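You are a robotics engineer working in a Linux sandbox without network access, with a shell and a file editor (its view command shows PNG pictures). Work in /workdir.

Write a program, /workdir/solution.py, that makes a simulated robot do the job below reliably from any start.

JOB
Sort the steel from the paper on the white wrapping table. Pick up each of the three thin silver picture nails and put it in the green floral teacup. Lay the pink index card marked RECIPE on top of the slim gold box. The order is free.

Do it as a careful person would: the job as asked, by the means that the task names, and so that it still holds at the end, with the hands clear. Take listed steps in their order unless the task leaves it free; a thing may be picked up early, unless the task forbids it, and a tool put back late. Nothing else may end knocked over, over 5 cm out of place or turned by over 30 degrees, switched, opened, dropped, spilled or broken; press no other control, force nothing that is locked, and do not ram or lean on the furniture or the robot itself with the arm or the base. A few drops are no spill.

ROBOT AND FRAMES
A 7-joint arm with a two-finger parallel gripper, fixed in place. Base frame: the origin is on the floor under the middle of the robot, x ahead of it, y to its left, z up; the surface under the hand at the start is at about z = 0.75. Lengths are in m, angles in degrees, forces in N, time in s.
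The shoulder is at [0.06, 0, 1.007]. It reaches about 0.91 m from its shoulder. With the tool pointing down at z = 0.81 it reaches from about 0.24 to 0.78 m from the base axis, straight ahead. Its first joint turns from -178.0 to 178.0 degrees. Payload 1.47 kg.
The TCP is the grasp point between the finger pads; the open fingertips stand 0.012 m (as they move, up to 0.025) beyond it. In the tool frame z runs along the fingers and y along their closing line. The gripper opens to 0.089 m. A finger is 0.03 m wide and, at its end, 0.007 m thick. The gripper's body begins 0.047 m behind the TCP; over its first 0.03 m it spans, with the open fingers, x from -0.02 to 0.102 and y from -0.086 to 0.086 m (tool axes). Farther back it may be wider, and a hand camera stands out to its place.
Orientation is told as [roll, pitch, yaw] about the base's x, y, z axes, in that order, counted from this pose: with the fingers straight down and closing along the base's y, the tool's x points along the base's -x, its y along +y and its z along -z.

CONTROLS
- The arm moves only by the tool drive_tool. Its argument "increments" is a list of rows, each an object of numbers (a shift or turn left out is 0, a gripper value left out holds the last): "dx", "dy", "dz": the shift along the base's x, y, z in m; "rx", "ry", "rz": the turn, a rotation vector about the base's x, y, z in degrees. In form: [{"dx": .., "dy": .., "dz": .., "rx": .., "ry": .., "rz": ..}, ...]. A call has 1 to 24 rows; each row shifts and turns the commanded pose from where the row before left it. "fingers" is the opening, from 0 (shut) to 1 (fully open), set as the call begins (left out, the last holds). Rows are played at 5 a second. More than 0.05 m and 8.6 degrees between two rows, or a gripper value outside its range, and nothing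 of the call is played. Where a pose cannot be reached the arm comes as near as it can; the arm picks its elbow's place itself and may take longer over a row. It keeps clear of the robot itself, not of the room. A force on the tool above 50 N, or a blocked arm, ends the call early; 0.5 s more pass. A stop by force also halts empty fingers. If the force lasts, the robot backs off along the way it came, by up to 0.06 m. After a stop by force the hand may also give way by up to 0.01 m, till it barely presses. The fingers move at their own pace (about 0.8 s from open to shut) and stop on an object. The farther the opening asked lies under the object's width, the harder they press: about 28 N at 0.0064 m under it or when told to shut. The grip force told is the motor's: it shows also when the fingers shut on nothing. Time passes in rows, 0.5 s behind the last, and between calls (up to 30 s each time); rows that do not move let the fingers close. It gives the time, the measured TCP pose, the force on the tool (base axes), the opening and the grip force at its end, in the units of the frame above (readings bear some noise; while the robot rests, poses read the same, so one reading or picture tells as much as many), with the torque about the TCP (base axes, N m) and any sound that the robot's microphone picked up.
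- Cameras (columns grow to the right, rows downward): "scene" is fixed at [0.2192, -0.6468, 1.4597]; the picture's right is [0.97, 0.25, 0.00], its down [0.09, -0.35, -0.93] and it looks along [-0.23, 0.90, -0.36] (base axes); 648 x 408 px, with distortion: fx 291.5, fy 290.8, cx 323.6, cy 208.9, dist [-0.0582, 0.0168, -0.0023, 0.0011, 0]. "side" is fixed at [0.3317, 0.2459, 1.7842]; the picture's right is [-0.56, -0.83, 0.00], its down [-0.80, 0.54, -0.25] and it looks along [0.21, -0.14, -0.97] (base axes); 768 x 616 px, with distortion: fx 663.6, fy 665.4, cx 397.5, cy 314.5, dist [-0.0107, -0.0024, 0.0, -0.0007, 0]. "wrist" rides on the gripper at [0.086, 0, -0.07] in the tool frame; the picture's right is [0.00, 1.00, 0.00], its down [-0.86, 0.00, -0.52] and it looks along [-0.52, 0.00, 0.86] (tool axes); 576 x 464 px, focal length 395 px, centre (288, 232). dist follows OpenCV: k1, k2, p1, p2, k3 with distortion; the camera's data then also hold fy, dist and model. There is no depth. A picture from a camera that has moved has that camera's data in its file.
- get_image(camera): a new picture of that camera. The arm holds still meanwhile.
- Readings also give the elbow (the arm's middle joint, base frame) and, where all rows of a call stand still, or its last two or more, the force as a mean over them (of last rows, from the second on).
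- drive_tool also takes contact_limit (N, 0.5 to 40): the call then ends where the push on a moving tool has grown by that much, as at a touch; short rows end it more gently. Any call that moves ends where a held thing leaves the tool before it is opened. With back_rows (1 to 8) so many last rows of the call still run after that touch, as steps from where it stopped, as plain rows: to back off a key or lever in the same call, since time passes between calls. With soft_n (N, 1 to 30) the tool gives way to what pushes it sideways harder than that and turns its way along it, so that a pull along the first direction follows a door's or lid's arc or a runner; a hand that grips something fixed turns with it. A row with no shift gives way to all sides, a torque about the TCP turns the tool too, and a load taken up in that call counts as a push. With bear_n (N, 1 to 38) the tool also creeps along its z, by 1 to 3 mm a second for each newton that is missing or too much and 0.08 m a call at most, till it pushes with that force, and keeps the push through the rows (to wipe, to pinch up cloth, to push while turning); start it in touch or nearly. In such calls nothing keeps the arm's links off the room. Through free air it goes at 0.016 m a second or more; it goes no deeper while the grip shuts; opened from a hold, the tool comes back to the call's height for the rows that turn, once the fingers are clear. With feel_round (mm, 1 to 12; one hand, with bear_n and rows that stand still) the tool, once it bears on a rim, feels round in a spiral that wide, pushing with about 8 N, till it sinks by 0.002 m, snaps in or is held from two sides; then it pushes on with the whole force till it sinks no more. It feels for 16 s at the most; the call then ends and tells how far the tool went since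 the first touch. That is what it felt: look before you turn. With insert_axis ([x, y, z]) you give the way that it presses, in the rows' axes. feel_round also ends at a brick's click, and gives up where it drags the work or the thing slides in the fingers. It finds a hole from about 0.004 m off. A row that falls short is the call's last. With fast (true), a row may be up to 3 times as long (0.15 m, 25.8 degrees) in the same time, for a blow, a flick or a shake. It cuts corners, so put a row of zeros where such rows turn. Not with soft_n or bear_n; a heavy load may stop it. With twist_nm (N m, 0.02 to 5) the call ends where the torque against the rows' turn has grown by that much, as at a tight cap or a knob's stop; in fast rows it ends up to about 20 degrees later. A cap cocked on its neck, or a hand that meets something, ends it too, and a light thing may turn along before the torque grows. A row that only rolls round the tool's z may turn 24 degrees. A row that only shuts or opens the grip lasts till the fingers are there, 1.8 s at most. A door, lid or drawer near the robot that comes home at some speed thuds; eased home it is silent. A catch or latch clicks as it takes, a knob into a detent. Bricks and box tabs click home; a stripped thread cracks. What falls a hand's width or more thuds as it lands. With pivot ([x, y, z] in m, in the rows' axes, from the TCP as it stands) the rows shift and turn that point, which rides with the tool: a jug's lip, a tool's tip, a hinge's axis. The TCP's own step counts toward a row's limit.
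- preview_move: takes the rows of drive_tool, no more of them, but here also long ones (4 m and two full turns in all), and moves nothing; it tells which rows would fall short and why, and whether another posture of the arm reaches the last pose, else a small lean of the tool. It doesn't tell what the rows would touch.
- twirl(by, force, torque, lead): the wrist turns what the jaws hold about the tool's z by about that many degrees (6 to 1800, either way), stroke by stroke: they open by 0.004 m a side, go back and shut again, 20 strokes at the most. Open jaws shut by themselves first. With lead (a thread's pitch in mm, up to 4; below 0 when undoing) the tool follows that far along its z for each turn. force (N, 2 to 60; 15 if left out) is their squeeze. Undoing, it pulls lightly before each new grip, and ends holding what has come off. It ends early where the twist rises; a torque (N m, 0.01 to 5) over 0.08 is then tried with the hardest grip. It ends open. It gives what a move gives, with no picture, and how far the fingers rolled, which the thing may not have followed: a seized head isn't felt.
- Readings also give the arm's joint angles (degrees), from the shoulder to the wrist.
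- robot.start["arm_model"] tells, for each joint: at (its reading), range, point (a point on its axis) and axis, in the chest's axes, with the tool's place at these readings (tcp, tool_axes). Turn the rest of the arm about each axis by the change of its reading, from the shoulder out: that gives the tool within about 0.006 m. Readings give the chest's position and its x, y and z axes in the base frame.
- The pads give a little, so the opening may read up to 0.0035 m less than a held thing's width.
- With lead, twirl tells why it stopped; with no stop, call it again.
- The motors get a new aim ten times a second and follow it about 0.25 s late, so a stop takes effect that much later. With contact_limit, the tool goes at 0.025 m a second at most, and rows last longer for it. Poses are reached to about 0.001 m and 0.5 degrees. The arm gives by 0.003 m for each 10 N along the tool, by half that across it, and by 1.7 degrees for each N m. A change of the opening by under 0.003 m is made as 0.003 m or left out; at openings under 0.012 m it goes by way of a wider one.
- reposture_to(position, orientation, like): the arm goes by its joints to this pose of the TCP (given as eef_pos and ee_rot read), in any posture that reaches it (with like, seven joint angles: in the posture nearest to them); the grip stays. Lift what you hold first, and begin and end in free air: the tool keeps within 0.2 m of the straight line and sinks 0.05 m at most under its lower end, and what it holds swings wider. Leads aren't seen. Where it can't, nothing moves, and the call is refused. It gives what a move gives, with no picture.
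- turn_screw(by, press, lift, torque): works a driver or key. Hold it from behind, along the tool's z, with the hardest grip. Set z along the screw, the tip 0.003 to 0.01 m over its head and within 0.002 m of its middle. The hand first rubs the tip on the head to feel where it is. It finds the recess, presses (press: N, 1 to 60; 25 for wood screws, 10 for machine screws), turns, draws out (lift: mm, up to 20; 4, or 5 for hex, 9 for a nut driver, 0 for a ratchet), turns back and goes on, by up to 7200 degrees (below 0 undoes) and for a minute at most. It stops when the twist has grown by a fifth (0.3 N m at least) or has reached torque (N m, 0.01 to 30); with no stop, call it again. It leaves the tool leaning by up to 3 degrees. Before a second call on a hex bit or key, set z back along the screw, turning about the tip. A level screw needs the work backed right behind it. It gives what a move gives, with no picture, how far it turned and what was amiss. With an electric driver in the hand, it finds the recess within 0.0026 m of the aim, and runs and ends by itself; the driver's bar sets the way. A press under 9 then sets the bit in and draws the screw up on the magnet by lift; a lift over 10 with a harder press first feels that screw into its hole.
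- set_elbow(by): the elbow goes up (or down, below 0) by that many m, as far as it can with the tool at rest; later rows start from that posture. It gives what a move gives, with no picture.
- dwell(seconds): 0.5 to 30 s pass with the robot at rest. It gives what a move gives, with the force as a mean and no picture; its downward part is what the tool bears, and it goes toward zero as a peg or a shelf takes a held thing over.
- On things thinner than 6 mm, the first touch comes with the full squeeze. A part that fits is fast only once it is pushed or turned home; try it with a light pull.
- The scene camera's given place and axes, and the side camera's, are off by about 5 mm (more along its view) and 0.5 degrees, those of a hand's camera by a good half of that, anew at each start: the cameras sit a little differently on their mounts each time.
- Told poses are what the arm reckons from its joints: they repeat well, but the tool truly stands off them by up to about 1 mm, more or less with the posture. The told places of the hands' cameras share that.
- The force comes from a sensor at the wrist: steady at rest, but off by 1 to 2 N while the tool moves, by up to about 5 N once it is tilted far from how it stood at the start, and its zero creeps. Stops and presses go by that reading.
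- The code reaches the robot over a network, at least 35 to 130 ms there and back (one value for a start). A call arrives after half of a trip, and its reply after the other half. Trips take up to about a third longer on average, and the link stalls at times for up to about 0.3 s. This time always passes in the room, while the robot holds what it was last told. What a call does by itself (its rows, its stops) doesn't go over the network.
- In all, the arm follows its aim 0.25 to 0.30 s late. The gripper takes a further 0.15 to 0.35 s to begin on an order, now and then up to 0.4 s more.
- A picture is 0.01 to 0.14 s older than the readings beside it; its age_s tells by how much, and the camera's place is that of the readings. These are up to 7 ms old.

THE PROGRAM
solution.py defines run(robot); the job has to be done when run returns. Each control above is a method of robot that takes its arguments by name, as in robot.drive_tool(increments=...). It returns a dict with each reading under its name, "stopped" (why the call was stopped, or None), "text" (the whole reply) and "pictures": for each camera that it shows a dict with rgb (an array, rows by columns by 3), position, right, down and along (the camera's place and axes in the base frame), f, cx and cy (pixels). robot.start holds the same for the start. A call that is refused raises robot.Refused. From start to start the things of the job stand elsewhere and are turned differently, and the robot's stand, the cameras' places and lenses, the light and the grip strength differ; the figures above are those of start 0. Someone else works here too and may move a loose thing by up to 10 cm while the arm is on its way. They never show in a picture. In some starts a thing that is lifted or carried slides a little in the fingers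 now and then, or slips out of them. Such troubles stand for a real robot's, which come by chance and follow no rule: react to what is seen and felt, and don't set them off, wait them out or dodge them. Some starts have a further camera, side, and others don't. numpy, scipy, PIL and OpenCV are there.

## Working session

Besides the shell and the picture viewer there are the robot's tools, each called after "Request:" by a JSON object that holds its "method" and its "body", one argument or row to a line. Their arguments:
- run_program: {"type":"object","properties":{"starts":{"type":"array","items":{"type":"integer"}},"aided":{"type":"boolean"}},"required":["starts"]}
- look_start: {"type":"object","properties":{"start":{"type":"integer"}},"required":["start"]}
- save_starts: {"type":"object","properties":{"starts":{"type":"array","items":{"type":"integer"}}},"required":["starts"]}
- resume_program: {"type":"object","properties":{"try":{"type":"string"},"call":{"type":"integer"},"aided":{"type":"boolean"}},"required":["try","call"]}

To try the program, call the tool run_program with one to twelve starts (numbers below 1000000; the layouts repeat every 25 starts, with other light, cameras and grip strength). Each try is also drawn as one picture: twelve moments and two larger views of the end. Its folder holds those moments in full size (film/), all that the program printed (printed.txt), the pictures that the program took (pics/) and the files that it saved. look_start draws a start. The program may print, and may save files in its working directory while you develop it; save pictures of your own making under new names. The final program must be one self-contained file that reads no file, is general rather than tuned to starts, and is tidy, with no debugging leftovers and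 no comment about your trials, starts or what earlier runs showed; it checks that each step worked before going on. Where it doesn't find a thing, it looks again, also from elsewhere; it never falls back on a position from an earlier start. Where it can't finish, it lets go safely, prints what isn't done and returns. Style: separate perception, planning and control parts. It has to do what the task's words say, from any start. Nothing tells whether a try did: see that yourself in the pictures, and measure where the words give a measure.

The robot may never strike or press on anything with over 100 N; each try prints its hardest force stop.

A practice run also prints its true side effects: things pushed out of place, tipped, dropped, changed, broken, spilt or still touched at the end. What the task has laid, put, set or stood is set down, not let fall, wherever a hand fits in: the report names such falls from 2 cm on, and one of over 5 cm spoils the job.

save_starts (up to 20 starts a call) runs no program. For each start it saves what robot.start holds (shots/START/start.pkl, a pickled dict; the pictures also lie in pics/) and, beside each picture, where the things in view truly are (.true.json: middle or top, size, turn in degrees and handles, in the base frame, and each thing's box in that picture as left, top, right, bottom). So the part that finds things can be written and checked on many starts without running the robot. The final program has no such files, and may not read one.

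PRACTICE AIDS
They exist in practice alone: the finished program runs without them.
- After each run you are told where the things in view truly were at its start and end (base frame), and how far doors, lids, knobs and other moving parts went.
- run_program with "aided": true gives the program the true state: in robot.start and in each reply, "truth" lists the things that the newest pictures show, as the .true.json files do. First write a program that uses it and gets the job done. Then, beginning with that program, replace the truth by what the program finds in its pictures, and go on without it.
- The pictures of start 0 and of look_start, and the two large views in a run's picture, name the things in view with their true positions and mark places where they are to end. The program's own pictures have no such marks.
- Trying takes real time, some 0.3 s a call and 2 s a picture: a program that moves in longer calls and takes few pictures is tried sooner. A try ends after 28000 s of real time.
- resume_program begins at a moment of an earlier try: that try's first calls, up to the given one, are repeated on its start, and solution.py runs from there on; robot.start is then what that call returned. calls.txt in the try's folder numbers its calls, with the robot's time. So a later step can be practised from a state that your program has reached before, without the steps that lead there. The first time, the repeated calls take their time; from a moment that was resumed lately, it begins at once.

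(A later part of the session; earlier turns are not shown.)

View /workdir/view/a.png

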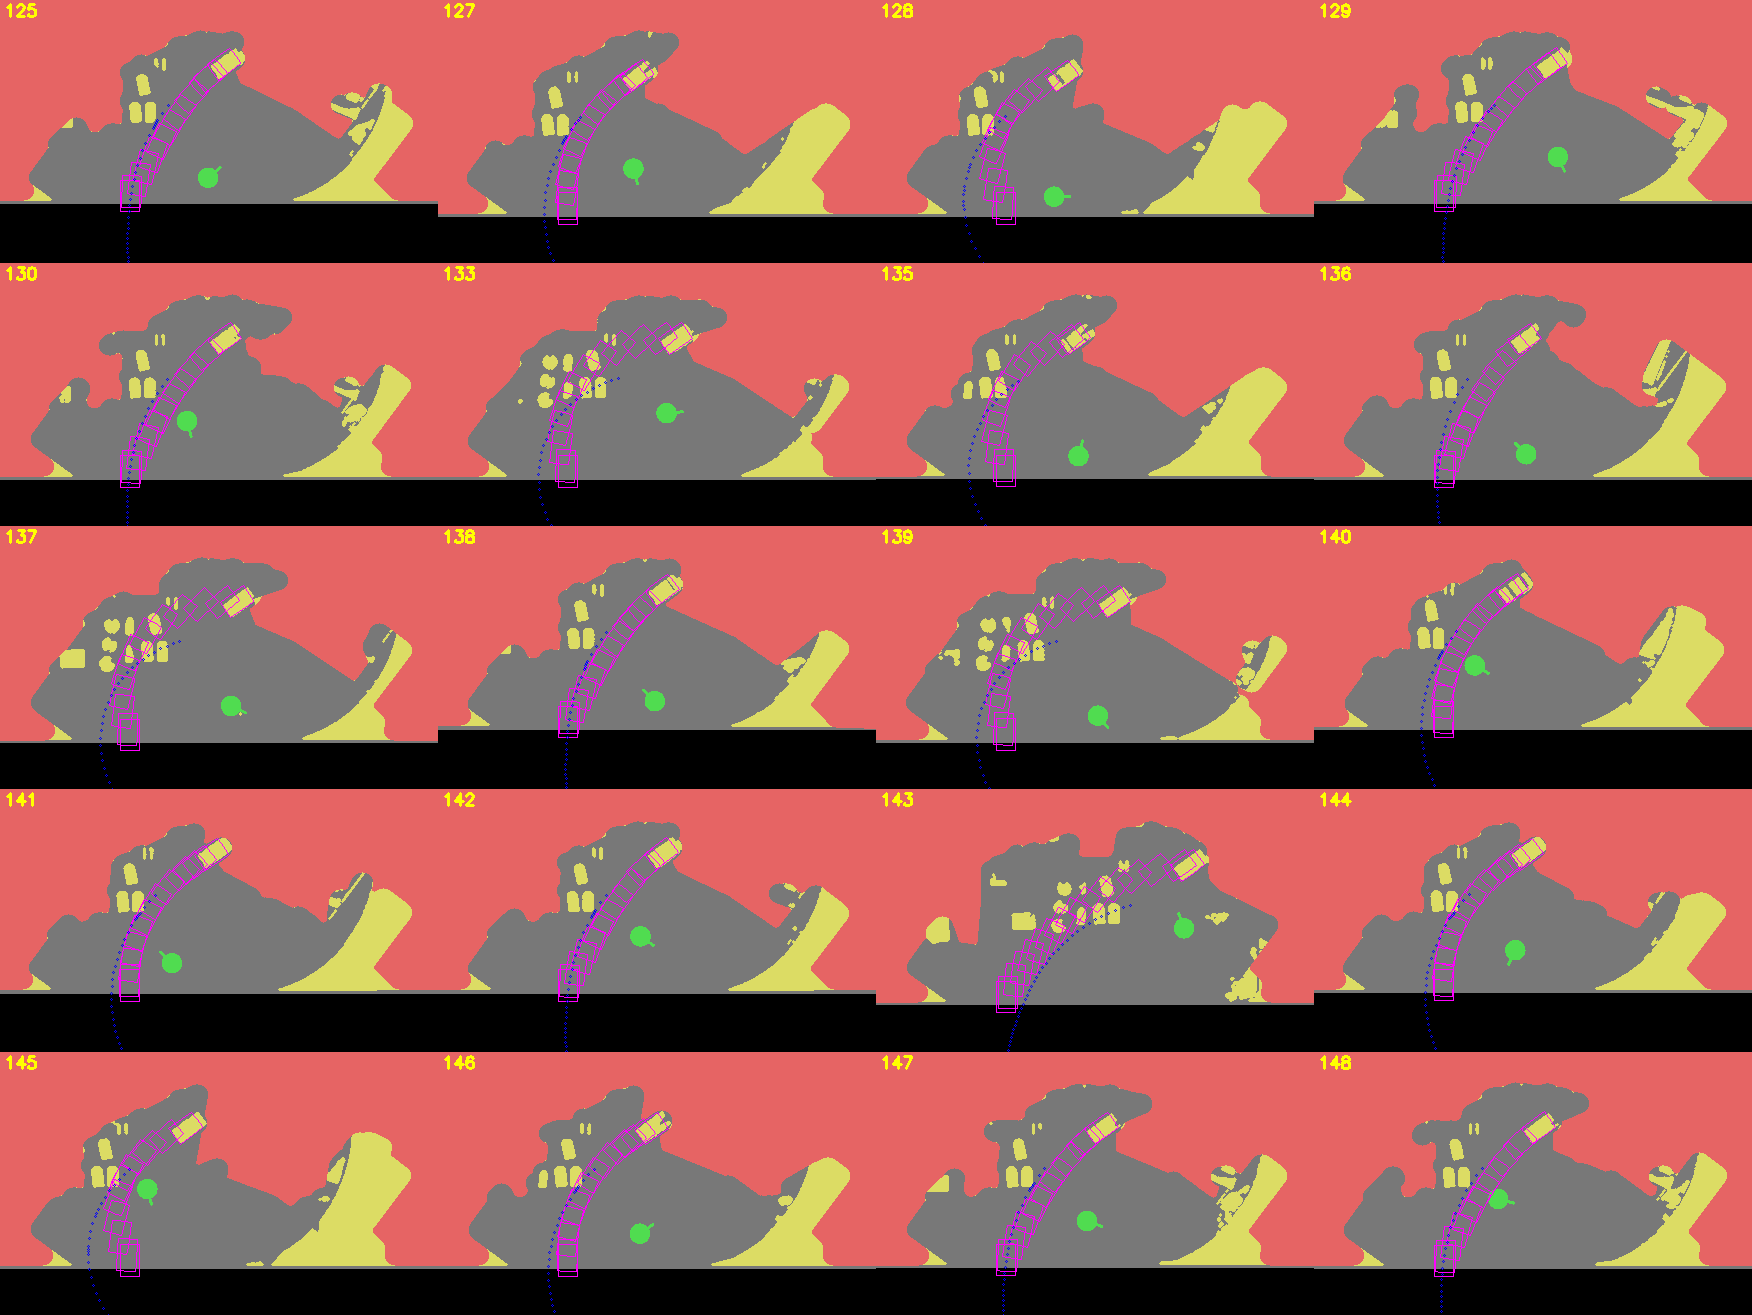

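```bash
cd /workdir && wc -l src/*.py && cat src/a_common.py src/e_table.py
```

```text
  113 src/a_common.py
  151 src/b_photo.py
  103 src/c_nails.py
  122 src/d_things.py
  133 src/e_table.py
  366 src/f_plan.py
  134 src/g_control.py
  327 src/h_job.py
 1449 total
"""Put three picture nails into the teacup and lay the index card on the gold box.

The nails are pinched from above and lowered into the cup. The card is too thin to be
pinched off the table, so it is pushed part way over the table's edge, taken by its faces
with a level hand, and lowered onto the box. Everything is found with the wrist camera.

A hand pose is [x, y, z, heading, lean, roll]: the TCP, the bearing of the hand's camera
side, the swing of the fingers toward that side, and the roll about the tool's x.
"""
import contextlib
import itertools
from collections import namedtuple

import cv2
import numpy as np
from scipy import ndimage, optimize, stats
from scipy.spatial.transform import Rotation

# ======================================================================================
# The things of the job and the robot (m, degrees)
# ======================================================================================

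TABLE_Z = 0.75
CARD_SIZE = (0.127, 0.076, 0.0023)
CARD_HALF_SIZE = np.array(CARD_SIZE[:2]) / 2
BOX_SIZE = (0.125, 0.060, 0.016)
CUP_RADIUS, CUP_HEIGHT, CUP_HANDLE_REACH = 0.039, 0.056, 0.068
RIM_Z = TABLE_Z + CUP_HEIGHT
FLAT_HEIGHT, TALL_HEIGHT, CRUISING_HEIGHT = 0.016, 0.155, 0.08
NAIL_COUNT = 3
NAIL_LENGTHS = (0.034, 0.086)
NAIL_THICKNESS, LONG_NAIL = 0.004, 0.062
NAIL_Z = TABLE_Z + NAIL_THICKNESS / 2

SHOULDER, SHOULDER_Z = np.array([0.06, 0.0]), 1.007
WRIST_LENGTH, WRIST_OFFSET, WRIST_SPANS = 0.247, 0.076, (0.15, 0.638)
HALF_TURN = Rotation.from_euler("z", 180, degrees=True)
MAX_ROWS = 24
FULL_OPENING, FINGER_HALF_WIDTH = 0.089, 0.015
CAMERA_IN_TOOL = np.array([0.086, 0.0, -0.07])
CAMERA_SLANT = 31.0
FINGERTIPS_IN_CAMERA, FINGERTIP_SPACING = np.array([0.0, 0.0186, 0.1032]), 0.0958

PUSH_OPENING, PUSH_GAP = 0.5, 0.007
DRAG_OPENING, DRAG_LENGTH = 0.25, 0.075
DOCK_INSET, DOCK_SPAN = 0.031, (0.41, 0.57)
CARD_OPENING, CARD_PITCH = 0.35, 28.0

Item = namedtuple("Item", "xy yaw length score")


def unit(bearing):
    angle = np.radians(bearing)
    return np.stack([np.cos(angle), np.sin(angle)], axis=-1)


def bearing_of(vector):
    return float(np.degrees(np.arctan2(vector[1], vector[0])))


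def azimuth(point):
    return bearing_of(np.asarray(point[:2]) - SHOULDER)


def wrap(angle, period=360.0):
    return (angle + period / 2) % period - period / 2


def distance(a, b):
    return float(np.linalg.norm(np.asarray(a[:2]) - np.asarray(b[:2])))


def tool_axes(pose):
    turn = Rotation.from_euler("ZYX", [pose[3], -pose[4], pose[5]], degrees=True)
    return turn.as_matrix() * [1, -1, -1]


def pose_placing(tool_point, point, heading, lean=0.0, roll=0.0):
    """The hand pose that brings a point of the tool frame to a point of the room."""
    pose = np.array([0.0, 0.0, 0.0, heading, lean, roll])
    pose[:3] = np.asarray(point) - tool_axes(pose) @ tool_point
    return pose


def raised(pose, by):
    return pose + [0, 0, by, 0, 0, 0]


def shifted(pose, xy):
    return pose + [xy[0], xy[1], 0, 0, 0, 0]


def fingertip_reach(width):
    """How far the fingertips stand beyond the TCP at an opening."""
    return float(np.interp(width, [0, 0.013, 0.027, 0.053, 0.07, 0.089],
                           [0.0247, 0.0253, 0.0251, 0.0226, 0.019, 0.0125]))


def box_corners(low, high):
    return np.array(list(itertools.product(*zip(low, high))))


def inset(xy, edge):
    """How far points lie inside an edge of the table."""
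    return (xy - edge.xy) @ unit(edge.yaw)


def slab_distance(xy, slab, size):
    """How far points lie outside a slab's outline (below zero: inside)."""
    local = (xy - slab.xy) @ np.array([unit(slab.yaw), unit(slab.yaw + 90)]).T
    return (np.abs(local) - np.array(size[:2]) / 2).max(axis=-1)




def bare_layer(photo):
    """The open table top, with the card on it: the main stretch that has its colour."""
    red, blue, light = photo.tints(1.2)
    broad_red, broad_blue, broad_light = (
        cv2.medianBlur(np.uint8(np.clip(layer * scale + 128, 0, 255)), 9) / scale - 128 / scale
        for layer, scale in ((red, 250), (blue, 250), (light, 60)))
    plain = ((np.abs(red) < 0.2) & (np.abs(broad_red) < 0.08) & (broad_blue > -0.2) & (broad_blue < 0.1)
             & (broad_light > -0.9))
    plain = np.uint8(plain) | cv2.dilate(np.uint8(pink_layer(photo)), disc(4))
    labels, _ = ndimage.label(plain & photo.clear)
    nearness = np.indices(labels.shape)[0].ravel() ** 2.0
    stretch = labels == 1 + np.argmax(np.bincount(labels.ravel(), nearness, minlength=2)[1:])
    holes, _ = ndimage.label(~stretch)
    speck = photo.pixels_across(0.018) ** 2
    return np.float32(stretch | (np.bincount(holes.ravel()) < speck)[holes])


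def floor_layer(photo):
    """The orange-brown of the floor, which the flat tags on the table share."""
    red, blue, _ = photo.tints(1.2)
    return cv2.morphologyEx(np.float32((red > 0.12) & (blue < -0.25)), cv2.MORPH_OPEN, disc(5))


def cream_layer(photo):
    """Cream paper: yellower than the table top, and brighter than a warm shadow."""
    _, blue, light = photo.tints(2.5)
    return np.float32(opened((blue < -0.055) & (light > -0.17), 8))


def bulky_layer(photo, bare):
    """Large things. Their tops may be as white as the table, so each fills its convex hull."""
    low = np.max([floor_layer(photo), gold_layer(photo), opened(pink_layer(photo), 10)], axis=0)
    things = np.uint8((bare < 0.5) | (photo.tints(0.6)[0] > 0.2))
    things &= photo.clear & (cv2.dilate(low, disc(9)) < 0.5)
    labels, count = ndimage.label(cv2.dilate(things, disc(int(photo.pixels_across(0.01)))))
    hulls = np.zeros_like(bare)
    for label in range(1, count + 1):
        hull = cv2.convexHull(cv2.findNonZero(things & (labels == label)))
        if cv2.contourArea(hull) > photo.pixels_across(0.13) ** 2:
            cv2.fillConvexPoly(hulls, hull, 1)
    return hulls


def find_edge(photos):
    """The table's near edge to the left of the robot; its yaw points into the table."""
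    grid = Grid((0.05, 0.3), (0.4, 0.66), 0.002)
    points, marks = grid.points(), []
    for photo in photos:
        bare = (photo.read(bare_layer(photo), points, TABLE_Z) > 0.5)
        seen = photo.sees(points, TABLE_Z)
        windows = np.lib.stride_tricks.sliding_window_view(np.where(seen, bare, 2), 24, axis=0)
        steps = np.argwhere((windows == np.repeat([0, 1], 12)).all(axis=-1))
        marks.extend(grid.place(steps + [11.5, 0]))
    if len(marks) < 30:
        return None
    x, y = np.array(marks).T
    slope = stats.theilslopes(x, y)[0]
    middle = np.array([np.median(x - slope * (y - y.mean())), y.mean()])
    return Item(middle, -np.degrees(np.arctan(slope)), np.ptp(y), len(marks))


def signed_distance(mask):
    inside, outside = (cv2.distanceTransform(np.uint8(m), cv2.DIST_L2, 5) for m in (mask, ~mask))
    return np.clip(np.where(mask, 0.5 - inside, outside - 0.5) * ROOM.cell, -1, 1)


def clearance_over(distances, height, points):
    return np.maximum(ROOM.read(distances, points[..., :2], 1.0), points[..., 2] - TABLE_Z - height)


class TableMap:
    """How far each spot is from the things on the table: flat and tall ones, cup and card.

    A spot that no picture shows stays as on the earlier map; without one it counts as tall.
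    """

    def __init__(self, photos, edge, cup, box, card, earlier=None):
        self.edge, self.cup = edge, earlier and earlier.cup
        points = ROOM.points()
        on_top = self.inset(points) > 0.012
        known, bare, bulky, near_cup = (np.zeros(ROOM.shape, bool) for _ in range(4))
        for photo in photos:
            in_view = photo.sees(points, TABLE_Z) & on_top
            seen = in_view & ~behind_cup(photo, cup, points, 0.012)
            top = bare_layer(photo)
            layers = top, floor_layer(photo), cream_layer(photo), bulky_layer(photo, top)
            plain, brown, cream, large = (photo.read(layer, points, TABLE_Z) > 0.5 for layer in layers)
            known |= seen
            near_cup |= in_view & ~seen
            bare |= seen & plain & ~cream & ~large
            bulky |= seen & (large | opened(~plain & ~brown, 2))
        if earlier:
            bare |= ~known & (earlier.to_flat > 0)
            bulky |= ~known & (earlier.to_tall < 0)
        else:
            bulky |= opened(on_top & ~known & ~near_cup, 10)
        flat = opened(on_top & ~bare & (bulky | ~near_cup), 1)
        if box:
            bulky &= slab_distance(points, box, BOX_SIZE) > 0.015
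        labels, _ = ndimage.label(closed(opened(bulky, 2), 6))
        tall = np.isin(labels, labels[opened(bulky, 10)]) & (labels > 0)
        tall = closed(tall, 10)
        self.to_flat, self.to_tall = signed_distance(flat | tall), signed_distance(tall)
        self.to_card = slab_distance(points, card, CARD_SIZE) if card else np.ones(ROOM.shape)
        self.to_cup = np.ones(ROOM.shape)
        if cup or self.cup:
            self.set_cup(cup or self.cup)

    def set_cup(self, cup):
        if cup.yaw is None and self.cup and distance(cup.xy, self.cup.xy) < 0.008:
            cup = cup._replace(yaw=self.cup.yaw)
        self.cup = cup
        offset = ROOM.points() - cup.xy
        if cup.yaw is None:
            self.to_cup = np.linalg.norm(offset, axis=-1) - CUP_HANDLE_REACH
        else:
            along = np.clip(offset @ unit(cup.yaw), 0, CUP_HANDLE_REACH - 0.005)
            to_handle = np.linalg.norm(offset - along[..., None] * unit(cup.yaw), axis=-1) - 0.006
            self.to_cup = np.minimum(np.linalg.norm(offset, axis=-1) - CUP_RADIUS - 0.002, to_handle)

    def inset(self, xy):
        return inset(xy, self.edge)

    def cup_clearance(self, points):
        return clearance_over(self.to_cup, CUP_HEIGHT, points)

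    def clearance(self, points, with_cup=True):
        """How far points of the room are from the nearest thing."""
        room = np.minimum(clearance_over(self.to_flat, FLAT_HEIGHT, points),
                          clearance_over(self.to_tall, TALL_HEIGHT, points))
        return np.minimum(room, self.cup_clearance(points)) if with_cup else room
```

```bash
cd /workdir && cat src/f_plan.py
```

```text
# ======================================================================================
# Planning
# ======================================================================================

# Where the hand comes down, its opening, the middle of what it takes (tool frame), how it goes on.
Move = namedtuple("Move", "pose opening middle onward", defaults=(None, None, ()))
Stroke = namedtuple("Stroke", "bearing setback curvature length")


def wrist_span(pose):
    """The distance from the shoulder to the wrist that a pose asks of the arm."""
    along = tool_axes(pose)[:, 2]
    offset = pose[:3] - WRIST_LENGTH * along - [*SHOULDER, SHOULDER_Z]
    return float(np.hypot(offset @ along, np.linalg.norm(np.cross(offset, along)) - WRIST_OFFSET))


def in_reach(pose):
    return WRIST_SPANS[0] < wrist_span(pose) < WRIST_SPANS[1] and abs(wrist_turn(pose)) < 155


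def wrist_turn(pose):
    return wrap(pose[3] - azimuth(pose))


def drawn_into_reach(pose):
    """The pose, shifted toward or away from the shoulder as far as the arm needs."""
    outward = np.r_[unit(azimuth(pose)), 0, 0, 0, 0]
    for _ in range(60):
        span = wrist_span(pose)
        if WRIST_SPANS[0] <= span <= WRIST_SPANS[1]:
            break
        pose = pose + outward * (0.004 if span < WRIST_SPANS[0] else -0.004)
    return pose


def hand_hull(opening):
    """Points on the hand's hull in the tool frame; the first sixteen are on the fingers."""
    inner = opening * FULL_OPENING / 2
    tip = fingertip_reach(2 * inner)
    rings = [(-0.015, 0.015, inner + 0.007, tip), (-0.015, 0.015, inner + 0.012, tip - 0.025),
             (-0.012, 0.012, inner + 0.026, -0.03), (-0.02, 0.02, max(0.05, inner + 0.042), -0.052),
             (0.07, 0.11, 0.018, -0.052), (0.07, 0.11, 0.018, -0.098), (-0.057, 0.037, 0.05, -0.1),
             (-0.045, 0.045, 0.045, -0.17), (-0.045, 0.045, 0.045, -0.25)]
    return np.array([(x, y, z) for low, high, half, z in rings
                     for x, y in itertools.product((low, (low + high) / 2, high), (-half, 0, half))
                     if y or x in (low, high)])


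def in_room(pose, tool_points):
    return pose[:3] + tool_points @ tool_axes(pose).T


def crowding(table, pose, opening, with_cup=True):
    """A cost for how near the fingers and the rest of the hand come to other things."""
    room = table.clearance(in_room(pose, hand_hull(opening)), with_cup)
    return 70 * np.clip(0.008 - room[:16].min(), 0, 0.03) + 30 * np.clip(0.02 - room[16:].min(), 0, 0.06)


def ranked(options):
    return [option for _, option in sorted(options, key=lambda pair: pair[0])]


def sweep(start, goal, step, turn=7.5):
    """Evenly spaced poses after a start up to a goal, on an arc about the shoulder."""
    ends = [np.r_[distance(pose, SHOULDER), azimuth(pose), pose[2], wrist_turn(pose), pose[4:]]
            for pose in (start, goal)]
    for count in itertools.count(1):
        polar = np.linspace(*ends, count + 1)
        poses = np.c_[SHOULDER + polar[:, :1] * unit(polar[:, 1]), polar[:, 2],
                      polar[:, 1] + polar[:, 3], polar[:, 4:]]
        rows = increments(poses)
        if np.linalg.norm(rows[:, :3], axis=1).max() < step and np.linalg.norm(rows[:, 3:], axis=1).max() < turn:
            return list(poses[1:])


def increments(poses):
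    """Shifts and rotation vectors from each pose to the next."""
    poses = np.asarray(poses)
    turns = Rotation.from_euler("ZYX", poses[:, 3:] * [1, -1, 1], degrees=True)
    return np.c_[np.diff(poses[:, :3], axis=0), (turns[1:] * turns[:-1].inv()).as_rotvec(degrees=True)]


def alike(pose, other):
    """Whether two poses are the same but for the robot's own play."""
    step = increments([pose, other])[0]
    return np.linalg.norm(step[:3]) < 0.005 and np.linalg.norm(step[3:]) < 4


def headroom(pose, table, hull, margin):
    """By how much a pose has to be raised to keep a margin from the things on the table."""
    lifts = np.arange(0.0, 0.2, 0.01)
    points = in_room(pose, hull) + lifts[:, None, None] * [0, 0, 1]
    return lifts[np.argmax(table.clearance(points).min(axis=1) > margin)] if table else 0.0


def arched_route(start, goal, table, hull, step, detour):
    """Up, across and down again, as low as the things on the table allow."""
    across = np.array([start, *sweep(start, goal, step)])
    bulge = detour * np.sin(np.linspace(0, np.pi, len(across)))
    across[:, :2] += bulge[:, None] * unit(np.linspace(azimuth(start), azimuth(goal), len(across)))
    across[:, 2] += [max(0.0, TABLE_Z + CRUISING_HEIGHT - in_room(pose, hull)[:, 2].min()) for pose in across]
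    if table:
        margins = np.min([table.clearance(in_room(end, hull)).min() - 0.003
                          + 0.3 * np.linalg.norm(across[:, :2] - end[:2], axis=1) for end in (start, goal)], axis=0)
        across[:, 2] += ndimage.maximum_filter1d(
            [headroom(pose, table, hull, min(margin, 0.02)) for pose, margin in zip(across, margins)], 3)
    corners = [start, *map(drawn_into_reach, across), goal]
    return [pose for a, b in zip(corners, corners[1:]) if np.abs(increments([a, b])).max() > 1e-4
            for pose in sweep(a, b, step * 1.1, 8.2)]


def route(start, goal, table, hull, load=None):
    """The route that best keeps away from tall things, and keeps a load over the clear table top."""
    if table is None:
        return arched_route(start, goal, table, hull, 0.044, 0.0)
    hull, step = (hull, 0.044) if load is None else (np.vstack([hull, load]), 0.03)
    options = []
    for detour in np.array([0, -0.12, -0.25] if load is None else [0, -0.12, 0.12, -0.25]) * distance(start, goal):
        path = arched_route(start, goal, table, hull, step, detour)
        poses = [start, *path]
        gaps = np.array([ROOM.read(table.to_tall, in_room(pose, hull)[:, :2]).min() for pose in poses])
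        risk = 30 * np.clip(0.04 - gaps, 0, 0.08)
        if load is not None:
            margin = 0.02 + np.linalg.norm(np.ptp(load, axis=0)) / 2
            xy = np.array([in_room(pose, load).mean(axis=0)[:2] for pose in poses])
            gaps = [table.inset(xy), *(ROOM.read(layer, xy) for layer in (table.to_cup, table.to_card, table.to_flat))]
            risk += [3, 3, 2, 1] @ np.clip(margin - np.array(gaps), 0, margin)
        options.append((risk.sum() + 0.3 * abs(detour), path))
    return ranked(options)[0]


def view_pose(xy, height):
    """The hand pose from which the camera sees a spot from above, clear of the fingers."""
    heading = azimuth(xy)
    lean = np.interp(distance(xy, SHOULDER), [0.24, 0.4], [6, CAMERA_SLANT])
    spot = xy + unit(heading) * height * np.tan(np.radians(max(CAMERA_SLANT - lean - 7, -4)))
    return drawn_into_reach(pose_placing(CAMERA_IN_TOOL, [*spot, TABLE_Z + height], heading, lean))


def survey_poses(round_number):
    """Views that together cover the table within reach; each round they lie a little elsewhere."""
    turn, height = ((0, 0.38), (-10, 0.36), (10, 0.34))[round_number % 3]
    rings = ((0.35, (65, 28, -8, -45)), (0.62, (-27, 0, 27, 54)))
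    return [drawn_into_reach(pose_placing(CAMERA_IN_TOOL, [*(SHOULDER + radius * unit(bearing + turn)),
                                                           TABLE_Z + height], bearing + turn, CAMERA_SLANT))
            for radius, bearings in rings for bearing in bearings]


def touching_pose(xy, heading, lean, opening):
    """The pose in which the lowest part of the fingertips rests on a spot of the table."""
    lowest = [-FINGER_HALF_WIDTH * np.sign(lean), 0, fingertip_reach(opening * FULL_OPENING)]
    return pose_placing(lowest, [*xy, TABLE_Z], heading, lean)


def nail_grasps(nail, table):
    """Ways to pinch a nail without touching the cup, the best first.

    A long nail is taken toward one end; a short one is kept near the middle of the fingers.
    """
    options = []
    for end, skew, lean, opening in itertools.product(
            (0, 180), (0, -15, 15, -30, 30), (0, 10, -10, 20, -20, 30), (0.28, 0.19)):
        heading = nail.yaw + end + skew
        offset = -0.01 * np.sign(lean) if nail.length < LONG_NAIL else -0.019 if lean > 0 else 0.019
        spot = nail.xy + offset * unit(nail.yaw + end)
        pose = touching_pose(spot, heading, lean, opening)
        clear = table.cup_clearance(in_room(pose, hand_hull(opening))).min() > 0.002
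        if clear and in_reach(pose) and in_reach(raised(pose, 0.03)):
            middle = (np.r_[spot - offset * unit(heading), NAIL_Z] - pose[:3]) @ tool_axes(pose)
            cost = (crowding(table, pose, opening) + (skew / 30) ** 2 + abs(skew) / 60 + abs(lean) / 35
                    + 0.5 * (wrist_turn(pose) / 150) ** 2 + (0.15 + abs(skew) / 30) * (opening < 0.25))
            options.append((cost, Move(pose, opening, middle)))
    return ranked(options)


def nail_releases(nail, grasp, cup, table):
    """Poses that hold a nail low in the cup, the best first. A long nail goes in aslant."""
    if nail.length < LONG_NAIL:
        lean, shift, height = np.clip(grasp.pose[4], -10, 10), 0.0, 0.021
    else:
        free_end = np.sign(grasp.middle[0])
        lean, shift, height = grasp.pose[4] - 45 * free_end, -0.006 * free_end, 0.041
    options = []
    for turn in range(-150, 151, 30):
        heading = azimuth(cup.xy) + turn
        pose = pose_placing(grasp.middle, [*(cup.xy + shift * unit(heading)), TABLE_Z + height], heading, lean)
        if in_reach(pose) and in_reach(raised(pose, 0.06)):
            cramped = max(0.0, 0.3 - wrist_span(pose))
            options.append((crowding(table, pose, 0.17, False) + 0.4 * (turn / 150) ** 2 + 8 * cramped, Move(pose)))
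    return ranked(options)


def arc(xy, bearing, curvature, length):
    """Where an arc ends, and its bearing there."""
    turn = curvature * length
    chord = length * np.sinc(turn / (2 * np.pi))
    return xy + chord[..., None] * unit(bearing + np.degrees(turn) / 2), bearing + np.degrees(turn)


def docked(xy, yaw, table, slack=0.0):
    """Whether a card juts end first over the near edge, where a level hand has room for it."""
    return ((np.abs(table.inset(xy) - DOCK_INSET) < 0.0032 + 0.004 * slack)
            & (np.abs(wrap(yaw - table.edge.yaw, 180)) < 6 + 7 * slack)
            & (np.abs(xy[..., 1] - np.mean(DOCK_SPAN)) < np.ptp(DOCK_SPAN) / 2 + 0.02 * slack))


def outline(half_length, half_width):
    """Points around a rectangle, along and across it from its middle."""
    shares = np.linspace(-1, 1, 5)
    return np.array([(a, b) for a in shares for b in shares if max(abs(a), abs(b)) == 1]) * [half_length, half_width]


def room_for_card(xy, bearing, table, half_size=CARD_HALF_SIZE):
    """How near the outline of a card, turned to a bearing, comes to other things."""
    ahead, left = np.float32(unit(bearing)), np.float32(unit(bearing + 90))
    to_things = np.minimum(table.to_flat, table.to_cup)
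    return np.min([ROOM.read(to_things, xy + a * ahead + b * left) for a, b in outline(*half_size)], axis=0)


def room_for_pusher(xy, bearing, table):
    """How near two fingertips that push along a bearing come to other things or their limits."""
    left = unit(bearing + 90)
    radius = np.linalg.norm(xy - SHOULDER, axis=-1)
    inner_finger = table.inset(xy) + 0.025 * np.abs(left @ unit(table.edge.yaw))
    rooms = [ROOM.read(table.to_tall, xy) - 0.045, radius - 0.235, 0.71 - radius, inner_finger - 0.011]
    for side in (-1, 1):
        rooms += [ROOM.read(table.to_flat, xy + side * 0.025 * left) - 0.015,
                  ROOM.read(table.to_cup, xy + side * 0.033 * left) - 0.02]
    return np.min(rooms, axis=0)


def plan_stroke(card, table):
    """The first of the pushes that bring the card to its dock, found by a beam search."""
    curvatures = np.array([0.0, -2, 2, -4.5, 4.5, -7, 7])[:, None]
    lengths = np.arange(1, 51) * 0.006
    least_room = min(0.004, room_for_card(card.xy, card.yaw, table) - 0.005)
    least_inset = min(0.055, table.inset(card.xy) - 0.003)
    beam = np.array([[*card.xy, card.yaw, 0.0, np.nan, 0, 0, 0]])
    best = None
    for _ in range(8):
        reached = []
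        for side in range(4):
            setback, half_width = CARD_HALF_SIZE[::-1 if side % 2 else 1]
            start, bearing = beam[:, None, None, :2], beam[:, None, None, 2] + 90 * side
            xy, ahead = arc(start, bearing, curvatures, lengths)
            card_room = room_for_card(xy, ahead, table, (setback, half_width))
            hand_room = np.minimum(
                room_for_pusher(xy - (setback + FINGER_HALF_WIDTH) * unit(ahead), ahead, table),
                room_for_pusher(start - (setback + FINGER_HALF_WIDTH + PUSH_GAP) * unit(bearing), bearing, table))
            outward = unit(ahead) @ unit(table.edge.yaw) < -0.9
            possible = ((card_room > least_room) & (hand_room > 0) & (np.abs(curvatures * lengths) < 1.6)
                        & (table.inset(xy) > np.where(outward, min(DOCK_INSET - 0.004, least_inset), least_inset)))
            tightness = np.maximum(0.02 - card_room, 0) + np.maximum(0.012 - hand_room, 0)
            cost = (beam[:, None, None, 3] + 1 + lengths * (1.5 + 0.15 * np.abs(curvatures))
                    + 3 * np.cumsum(tightness, axis=-1))
            state, bend, step = np.nonzero(np.logical_and.accumulate(possible, axis=-1))
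            stroke = np.c_[bearing[state, 0, 0], np.full(len(state), setback), curvatures[bend, 0], lengths[step]]
            first = np.where(np.isnan(beam[state, 4:5]), stroke, beam[state, 4:])
            reached.append(np.c_[xy[state, bend, step], ahead[state, bend, step] - 90 * side,
                                 cost[state, bend, step], first])
        reached = np.vstack(reached)
        done = reached[docked(reached[:, :2], reached[:, 2], table)]
        if len(done):
            done[:, 3] += np.abs(wrap(done[:, 2] - table.edge.yaw, 180)) / 60
            best = min([*done] if best is None else [best, *done], key=lambda row: row[3])
        beam = most_promising(reached if best is None else reached[reached[:, 3] + 1 < best[3]], table)
        if not len(beam):
            break
    return None if best is None else Stroke(*best[4:])


def most_promising(states, table):
    """The cheapest state in each cell of place and turn, cut to those nearest the dock."""
    aside = np.maximum(np.abs(states[:, 1] - np.mean(DOCK_SPAN)) - np.ptp(DOCK_SPAN) / 2, 0)
    askew = np.abs(wrap(states[:, 2] - table.edge.yaw, 180)) / 90
    states = states[np.argsort(states[:, 3] + 7 * aside + 0.8 * askew + 2 * table.inset(states[:, :2]))]
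    cells = np.floor(np.c_[states[:, :2] / 0.03, states[:, 2] % 180 / 15]) @ [1e4, 1e2, 1]
    return states[np.sort(np.unique(cells, return_index=True)[1])[:250]]


def card_pushes(card, stroke, table):
    """The hand's poses along a stroke, fingertips on the table, either way round; the best first."""
    count = int(np.ceil(stroke.length / 0.012))
    xy, bearings = arc(card.xy, stroke.bearing, stroke.curvature, np.linspace(0, stroke.length, count + 1))
    xy = xy - (stroke.setback + FINGER_HALF_WIDTH) * unit(bearings)
    xy, bearings = np.vstack([xy[0] - PUSH_GAP * unit(bearings[0]), xy]), np.r_[bearings[0], bearings]
    height = TABLE_Z + fingertip_reach(PUSH_OPENING * FULL_OPENING)
    options = []
    for flip in (0, 180):
        path = [np.r_[point, height, bearing + flip, 0, 0] for point, bearing in zip(xy, bearings)]
        twist = max(abs(wrist_turn(pose)) for pose in path)
        if twist < 165:
            crowded = max(crowding(table, pose, PUSH_OPENING) for pose in path)
            options.append((twist / 150 + crowded, Move(path[0], PUSH_OPENING, onward=path[1:])))
    return ranked(options)


def card_drags(card, table):
    """Ways to drag a card by its face out of a place that is too tight or too far; the best first."""
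    options = []
    for bearing in range(0, 360, 15):
        track = card.xy + np.linspace(0, DRAG_LENGTH, 22)[:, None] * unit(bearing)
        room = np.minimum(room_for_card(track, card.yaw, table), table.inset(track) - 0.06)
        remote = max(abs(distance(track[-1], SHOULDER) - 0.47) - 0.1, 0)
        lead = 0.025 * np.cos(np.radians(bearing - card.yaw)) * unit(card.yaw)
        for lean in (0, 15, 30, 45):
            path = [touching_pose(xy + lead, azimuth(card.xy), lean, DRAG_OPENING) for xy in track]
            if in_reach(raised(path[0], 0.045)) and in_reach(path[-1]):
                crowded = max(crowding(table, pose, DRAG_OPENING) for pose in path[::7])
                cost = crowded + 12 * remote - 30 * np.minimum(room, 0.03).mean()
                options.append((cost, Move(path[0], DRAG_OPENING, onward=path[1:])))
                break
    return ranked(options)


def level_pose(tool_point, point, bearing, pitch=0.0):
    """A hand that points along a bearing, pitched down, with its fingers one above the other."""
    return pose_placing(tool_point, point, bearing + 90, 0.0, pitch - 90)


def card_grasp(card, table):
    """The level grasp of a docked card, with the fingertips just short of the table's edge."""
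    bearing = table.edge.yaw + wrap(card.yaw - table.edge.yaw, 180)
    slant = np.radians(bearing - table.edge.yaw)
    beyond_tips = (table.inset(card.xy) + 0.008 + 0.009 * abs(np.sin(slant))) / np.cos(slant)
    middle = np.array([0, 0, fingertip_reach(CARD_OPENING * FULL_OPENING) + beyond_tips])
    return Move(level_pose(middle, [*card.xy, TABLE_Z + CARD_SIZE[2] / 2], bearing), CARD_OPENING, middle)


def held_card(middle):
    """The outline of a held card in the tool frame."""
    along, across = outline(*CARD_HALF_SIZE).T
    return middle + np.c_[across, np.zeros_like(along), along]


def card_releases(middle, box, table):
    """Poses that hold the card aslant with its far end on the box, the best first.

    The card may lie a little off the box's middle, to keep clear of what stands beside it.
    """
    height = TABLE_Z + BOX_SIZE[2] + 0.001 + CARD_HALF_SIZE[0] * np.sin(np.radians(CARD_PITCH))
    options = []
    for turn, back, aside in itertools.product(range(0, 360, 15), (0.006, 0.012), (0, -0.007, 0.007)):
        bearing = box.yaw + turn
        xy = box.xy - back * unit(bearing) + aside * unit(bearing + 90)
        pose = level_pose(middle, [*xy, height], bearing, CARD_PITCH)
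        withdrawn = shifted(pose, -0.04 * unit(bearing))
        if all(map(in_reach, (pose, raised(pose, 0.04), withdrawn))):
            across = abs(wrap(turn, 180)) / 90
            inward = abs(wrap(bearing - azimuth(box.xy))) / 180
            card_room = table.clearance(in_room(raised(pose, 0.02), held_card(middle))).min()
            crowded = (crowding(table, pose, 1.0) + crowding(table, withdrawn, 1.0)
                       + 40 * np.clip(0.016 - card_room, 0, 0.03))
            options.append((crowded + 4 * across + inward ** 2 + 10 * np.hypot(back, aside), Move(pose)))
    return ranked(options)


def free_spot(table, near):
    """A spot within easy reach that is far from all things and from the table's edge."""
    points = ROOM.points()
    room = np.min([table.to_flat, table.to_cup, table.inset(points), np.full(ROOM.shape, 0.15)], axis=0)
    awkward = np.abs(np.linalg.norm(points - SHOULDER, axis=-1) - 0.48)
    merit = room - np.maximum(awkward - 0.1, 0) - 0.05 * np.linalg.norm(points - near[:2], axis=-1)
    return ROOM.place(np.unravel_index(np.argmax(merit), merit.shape))
```

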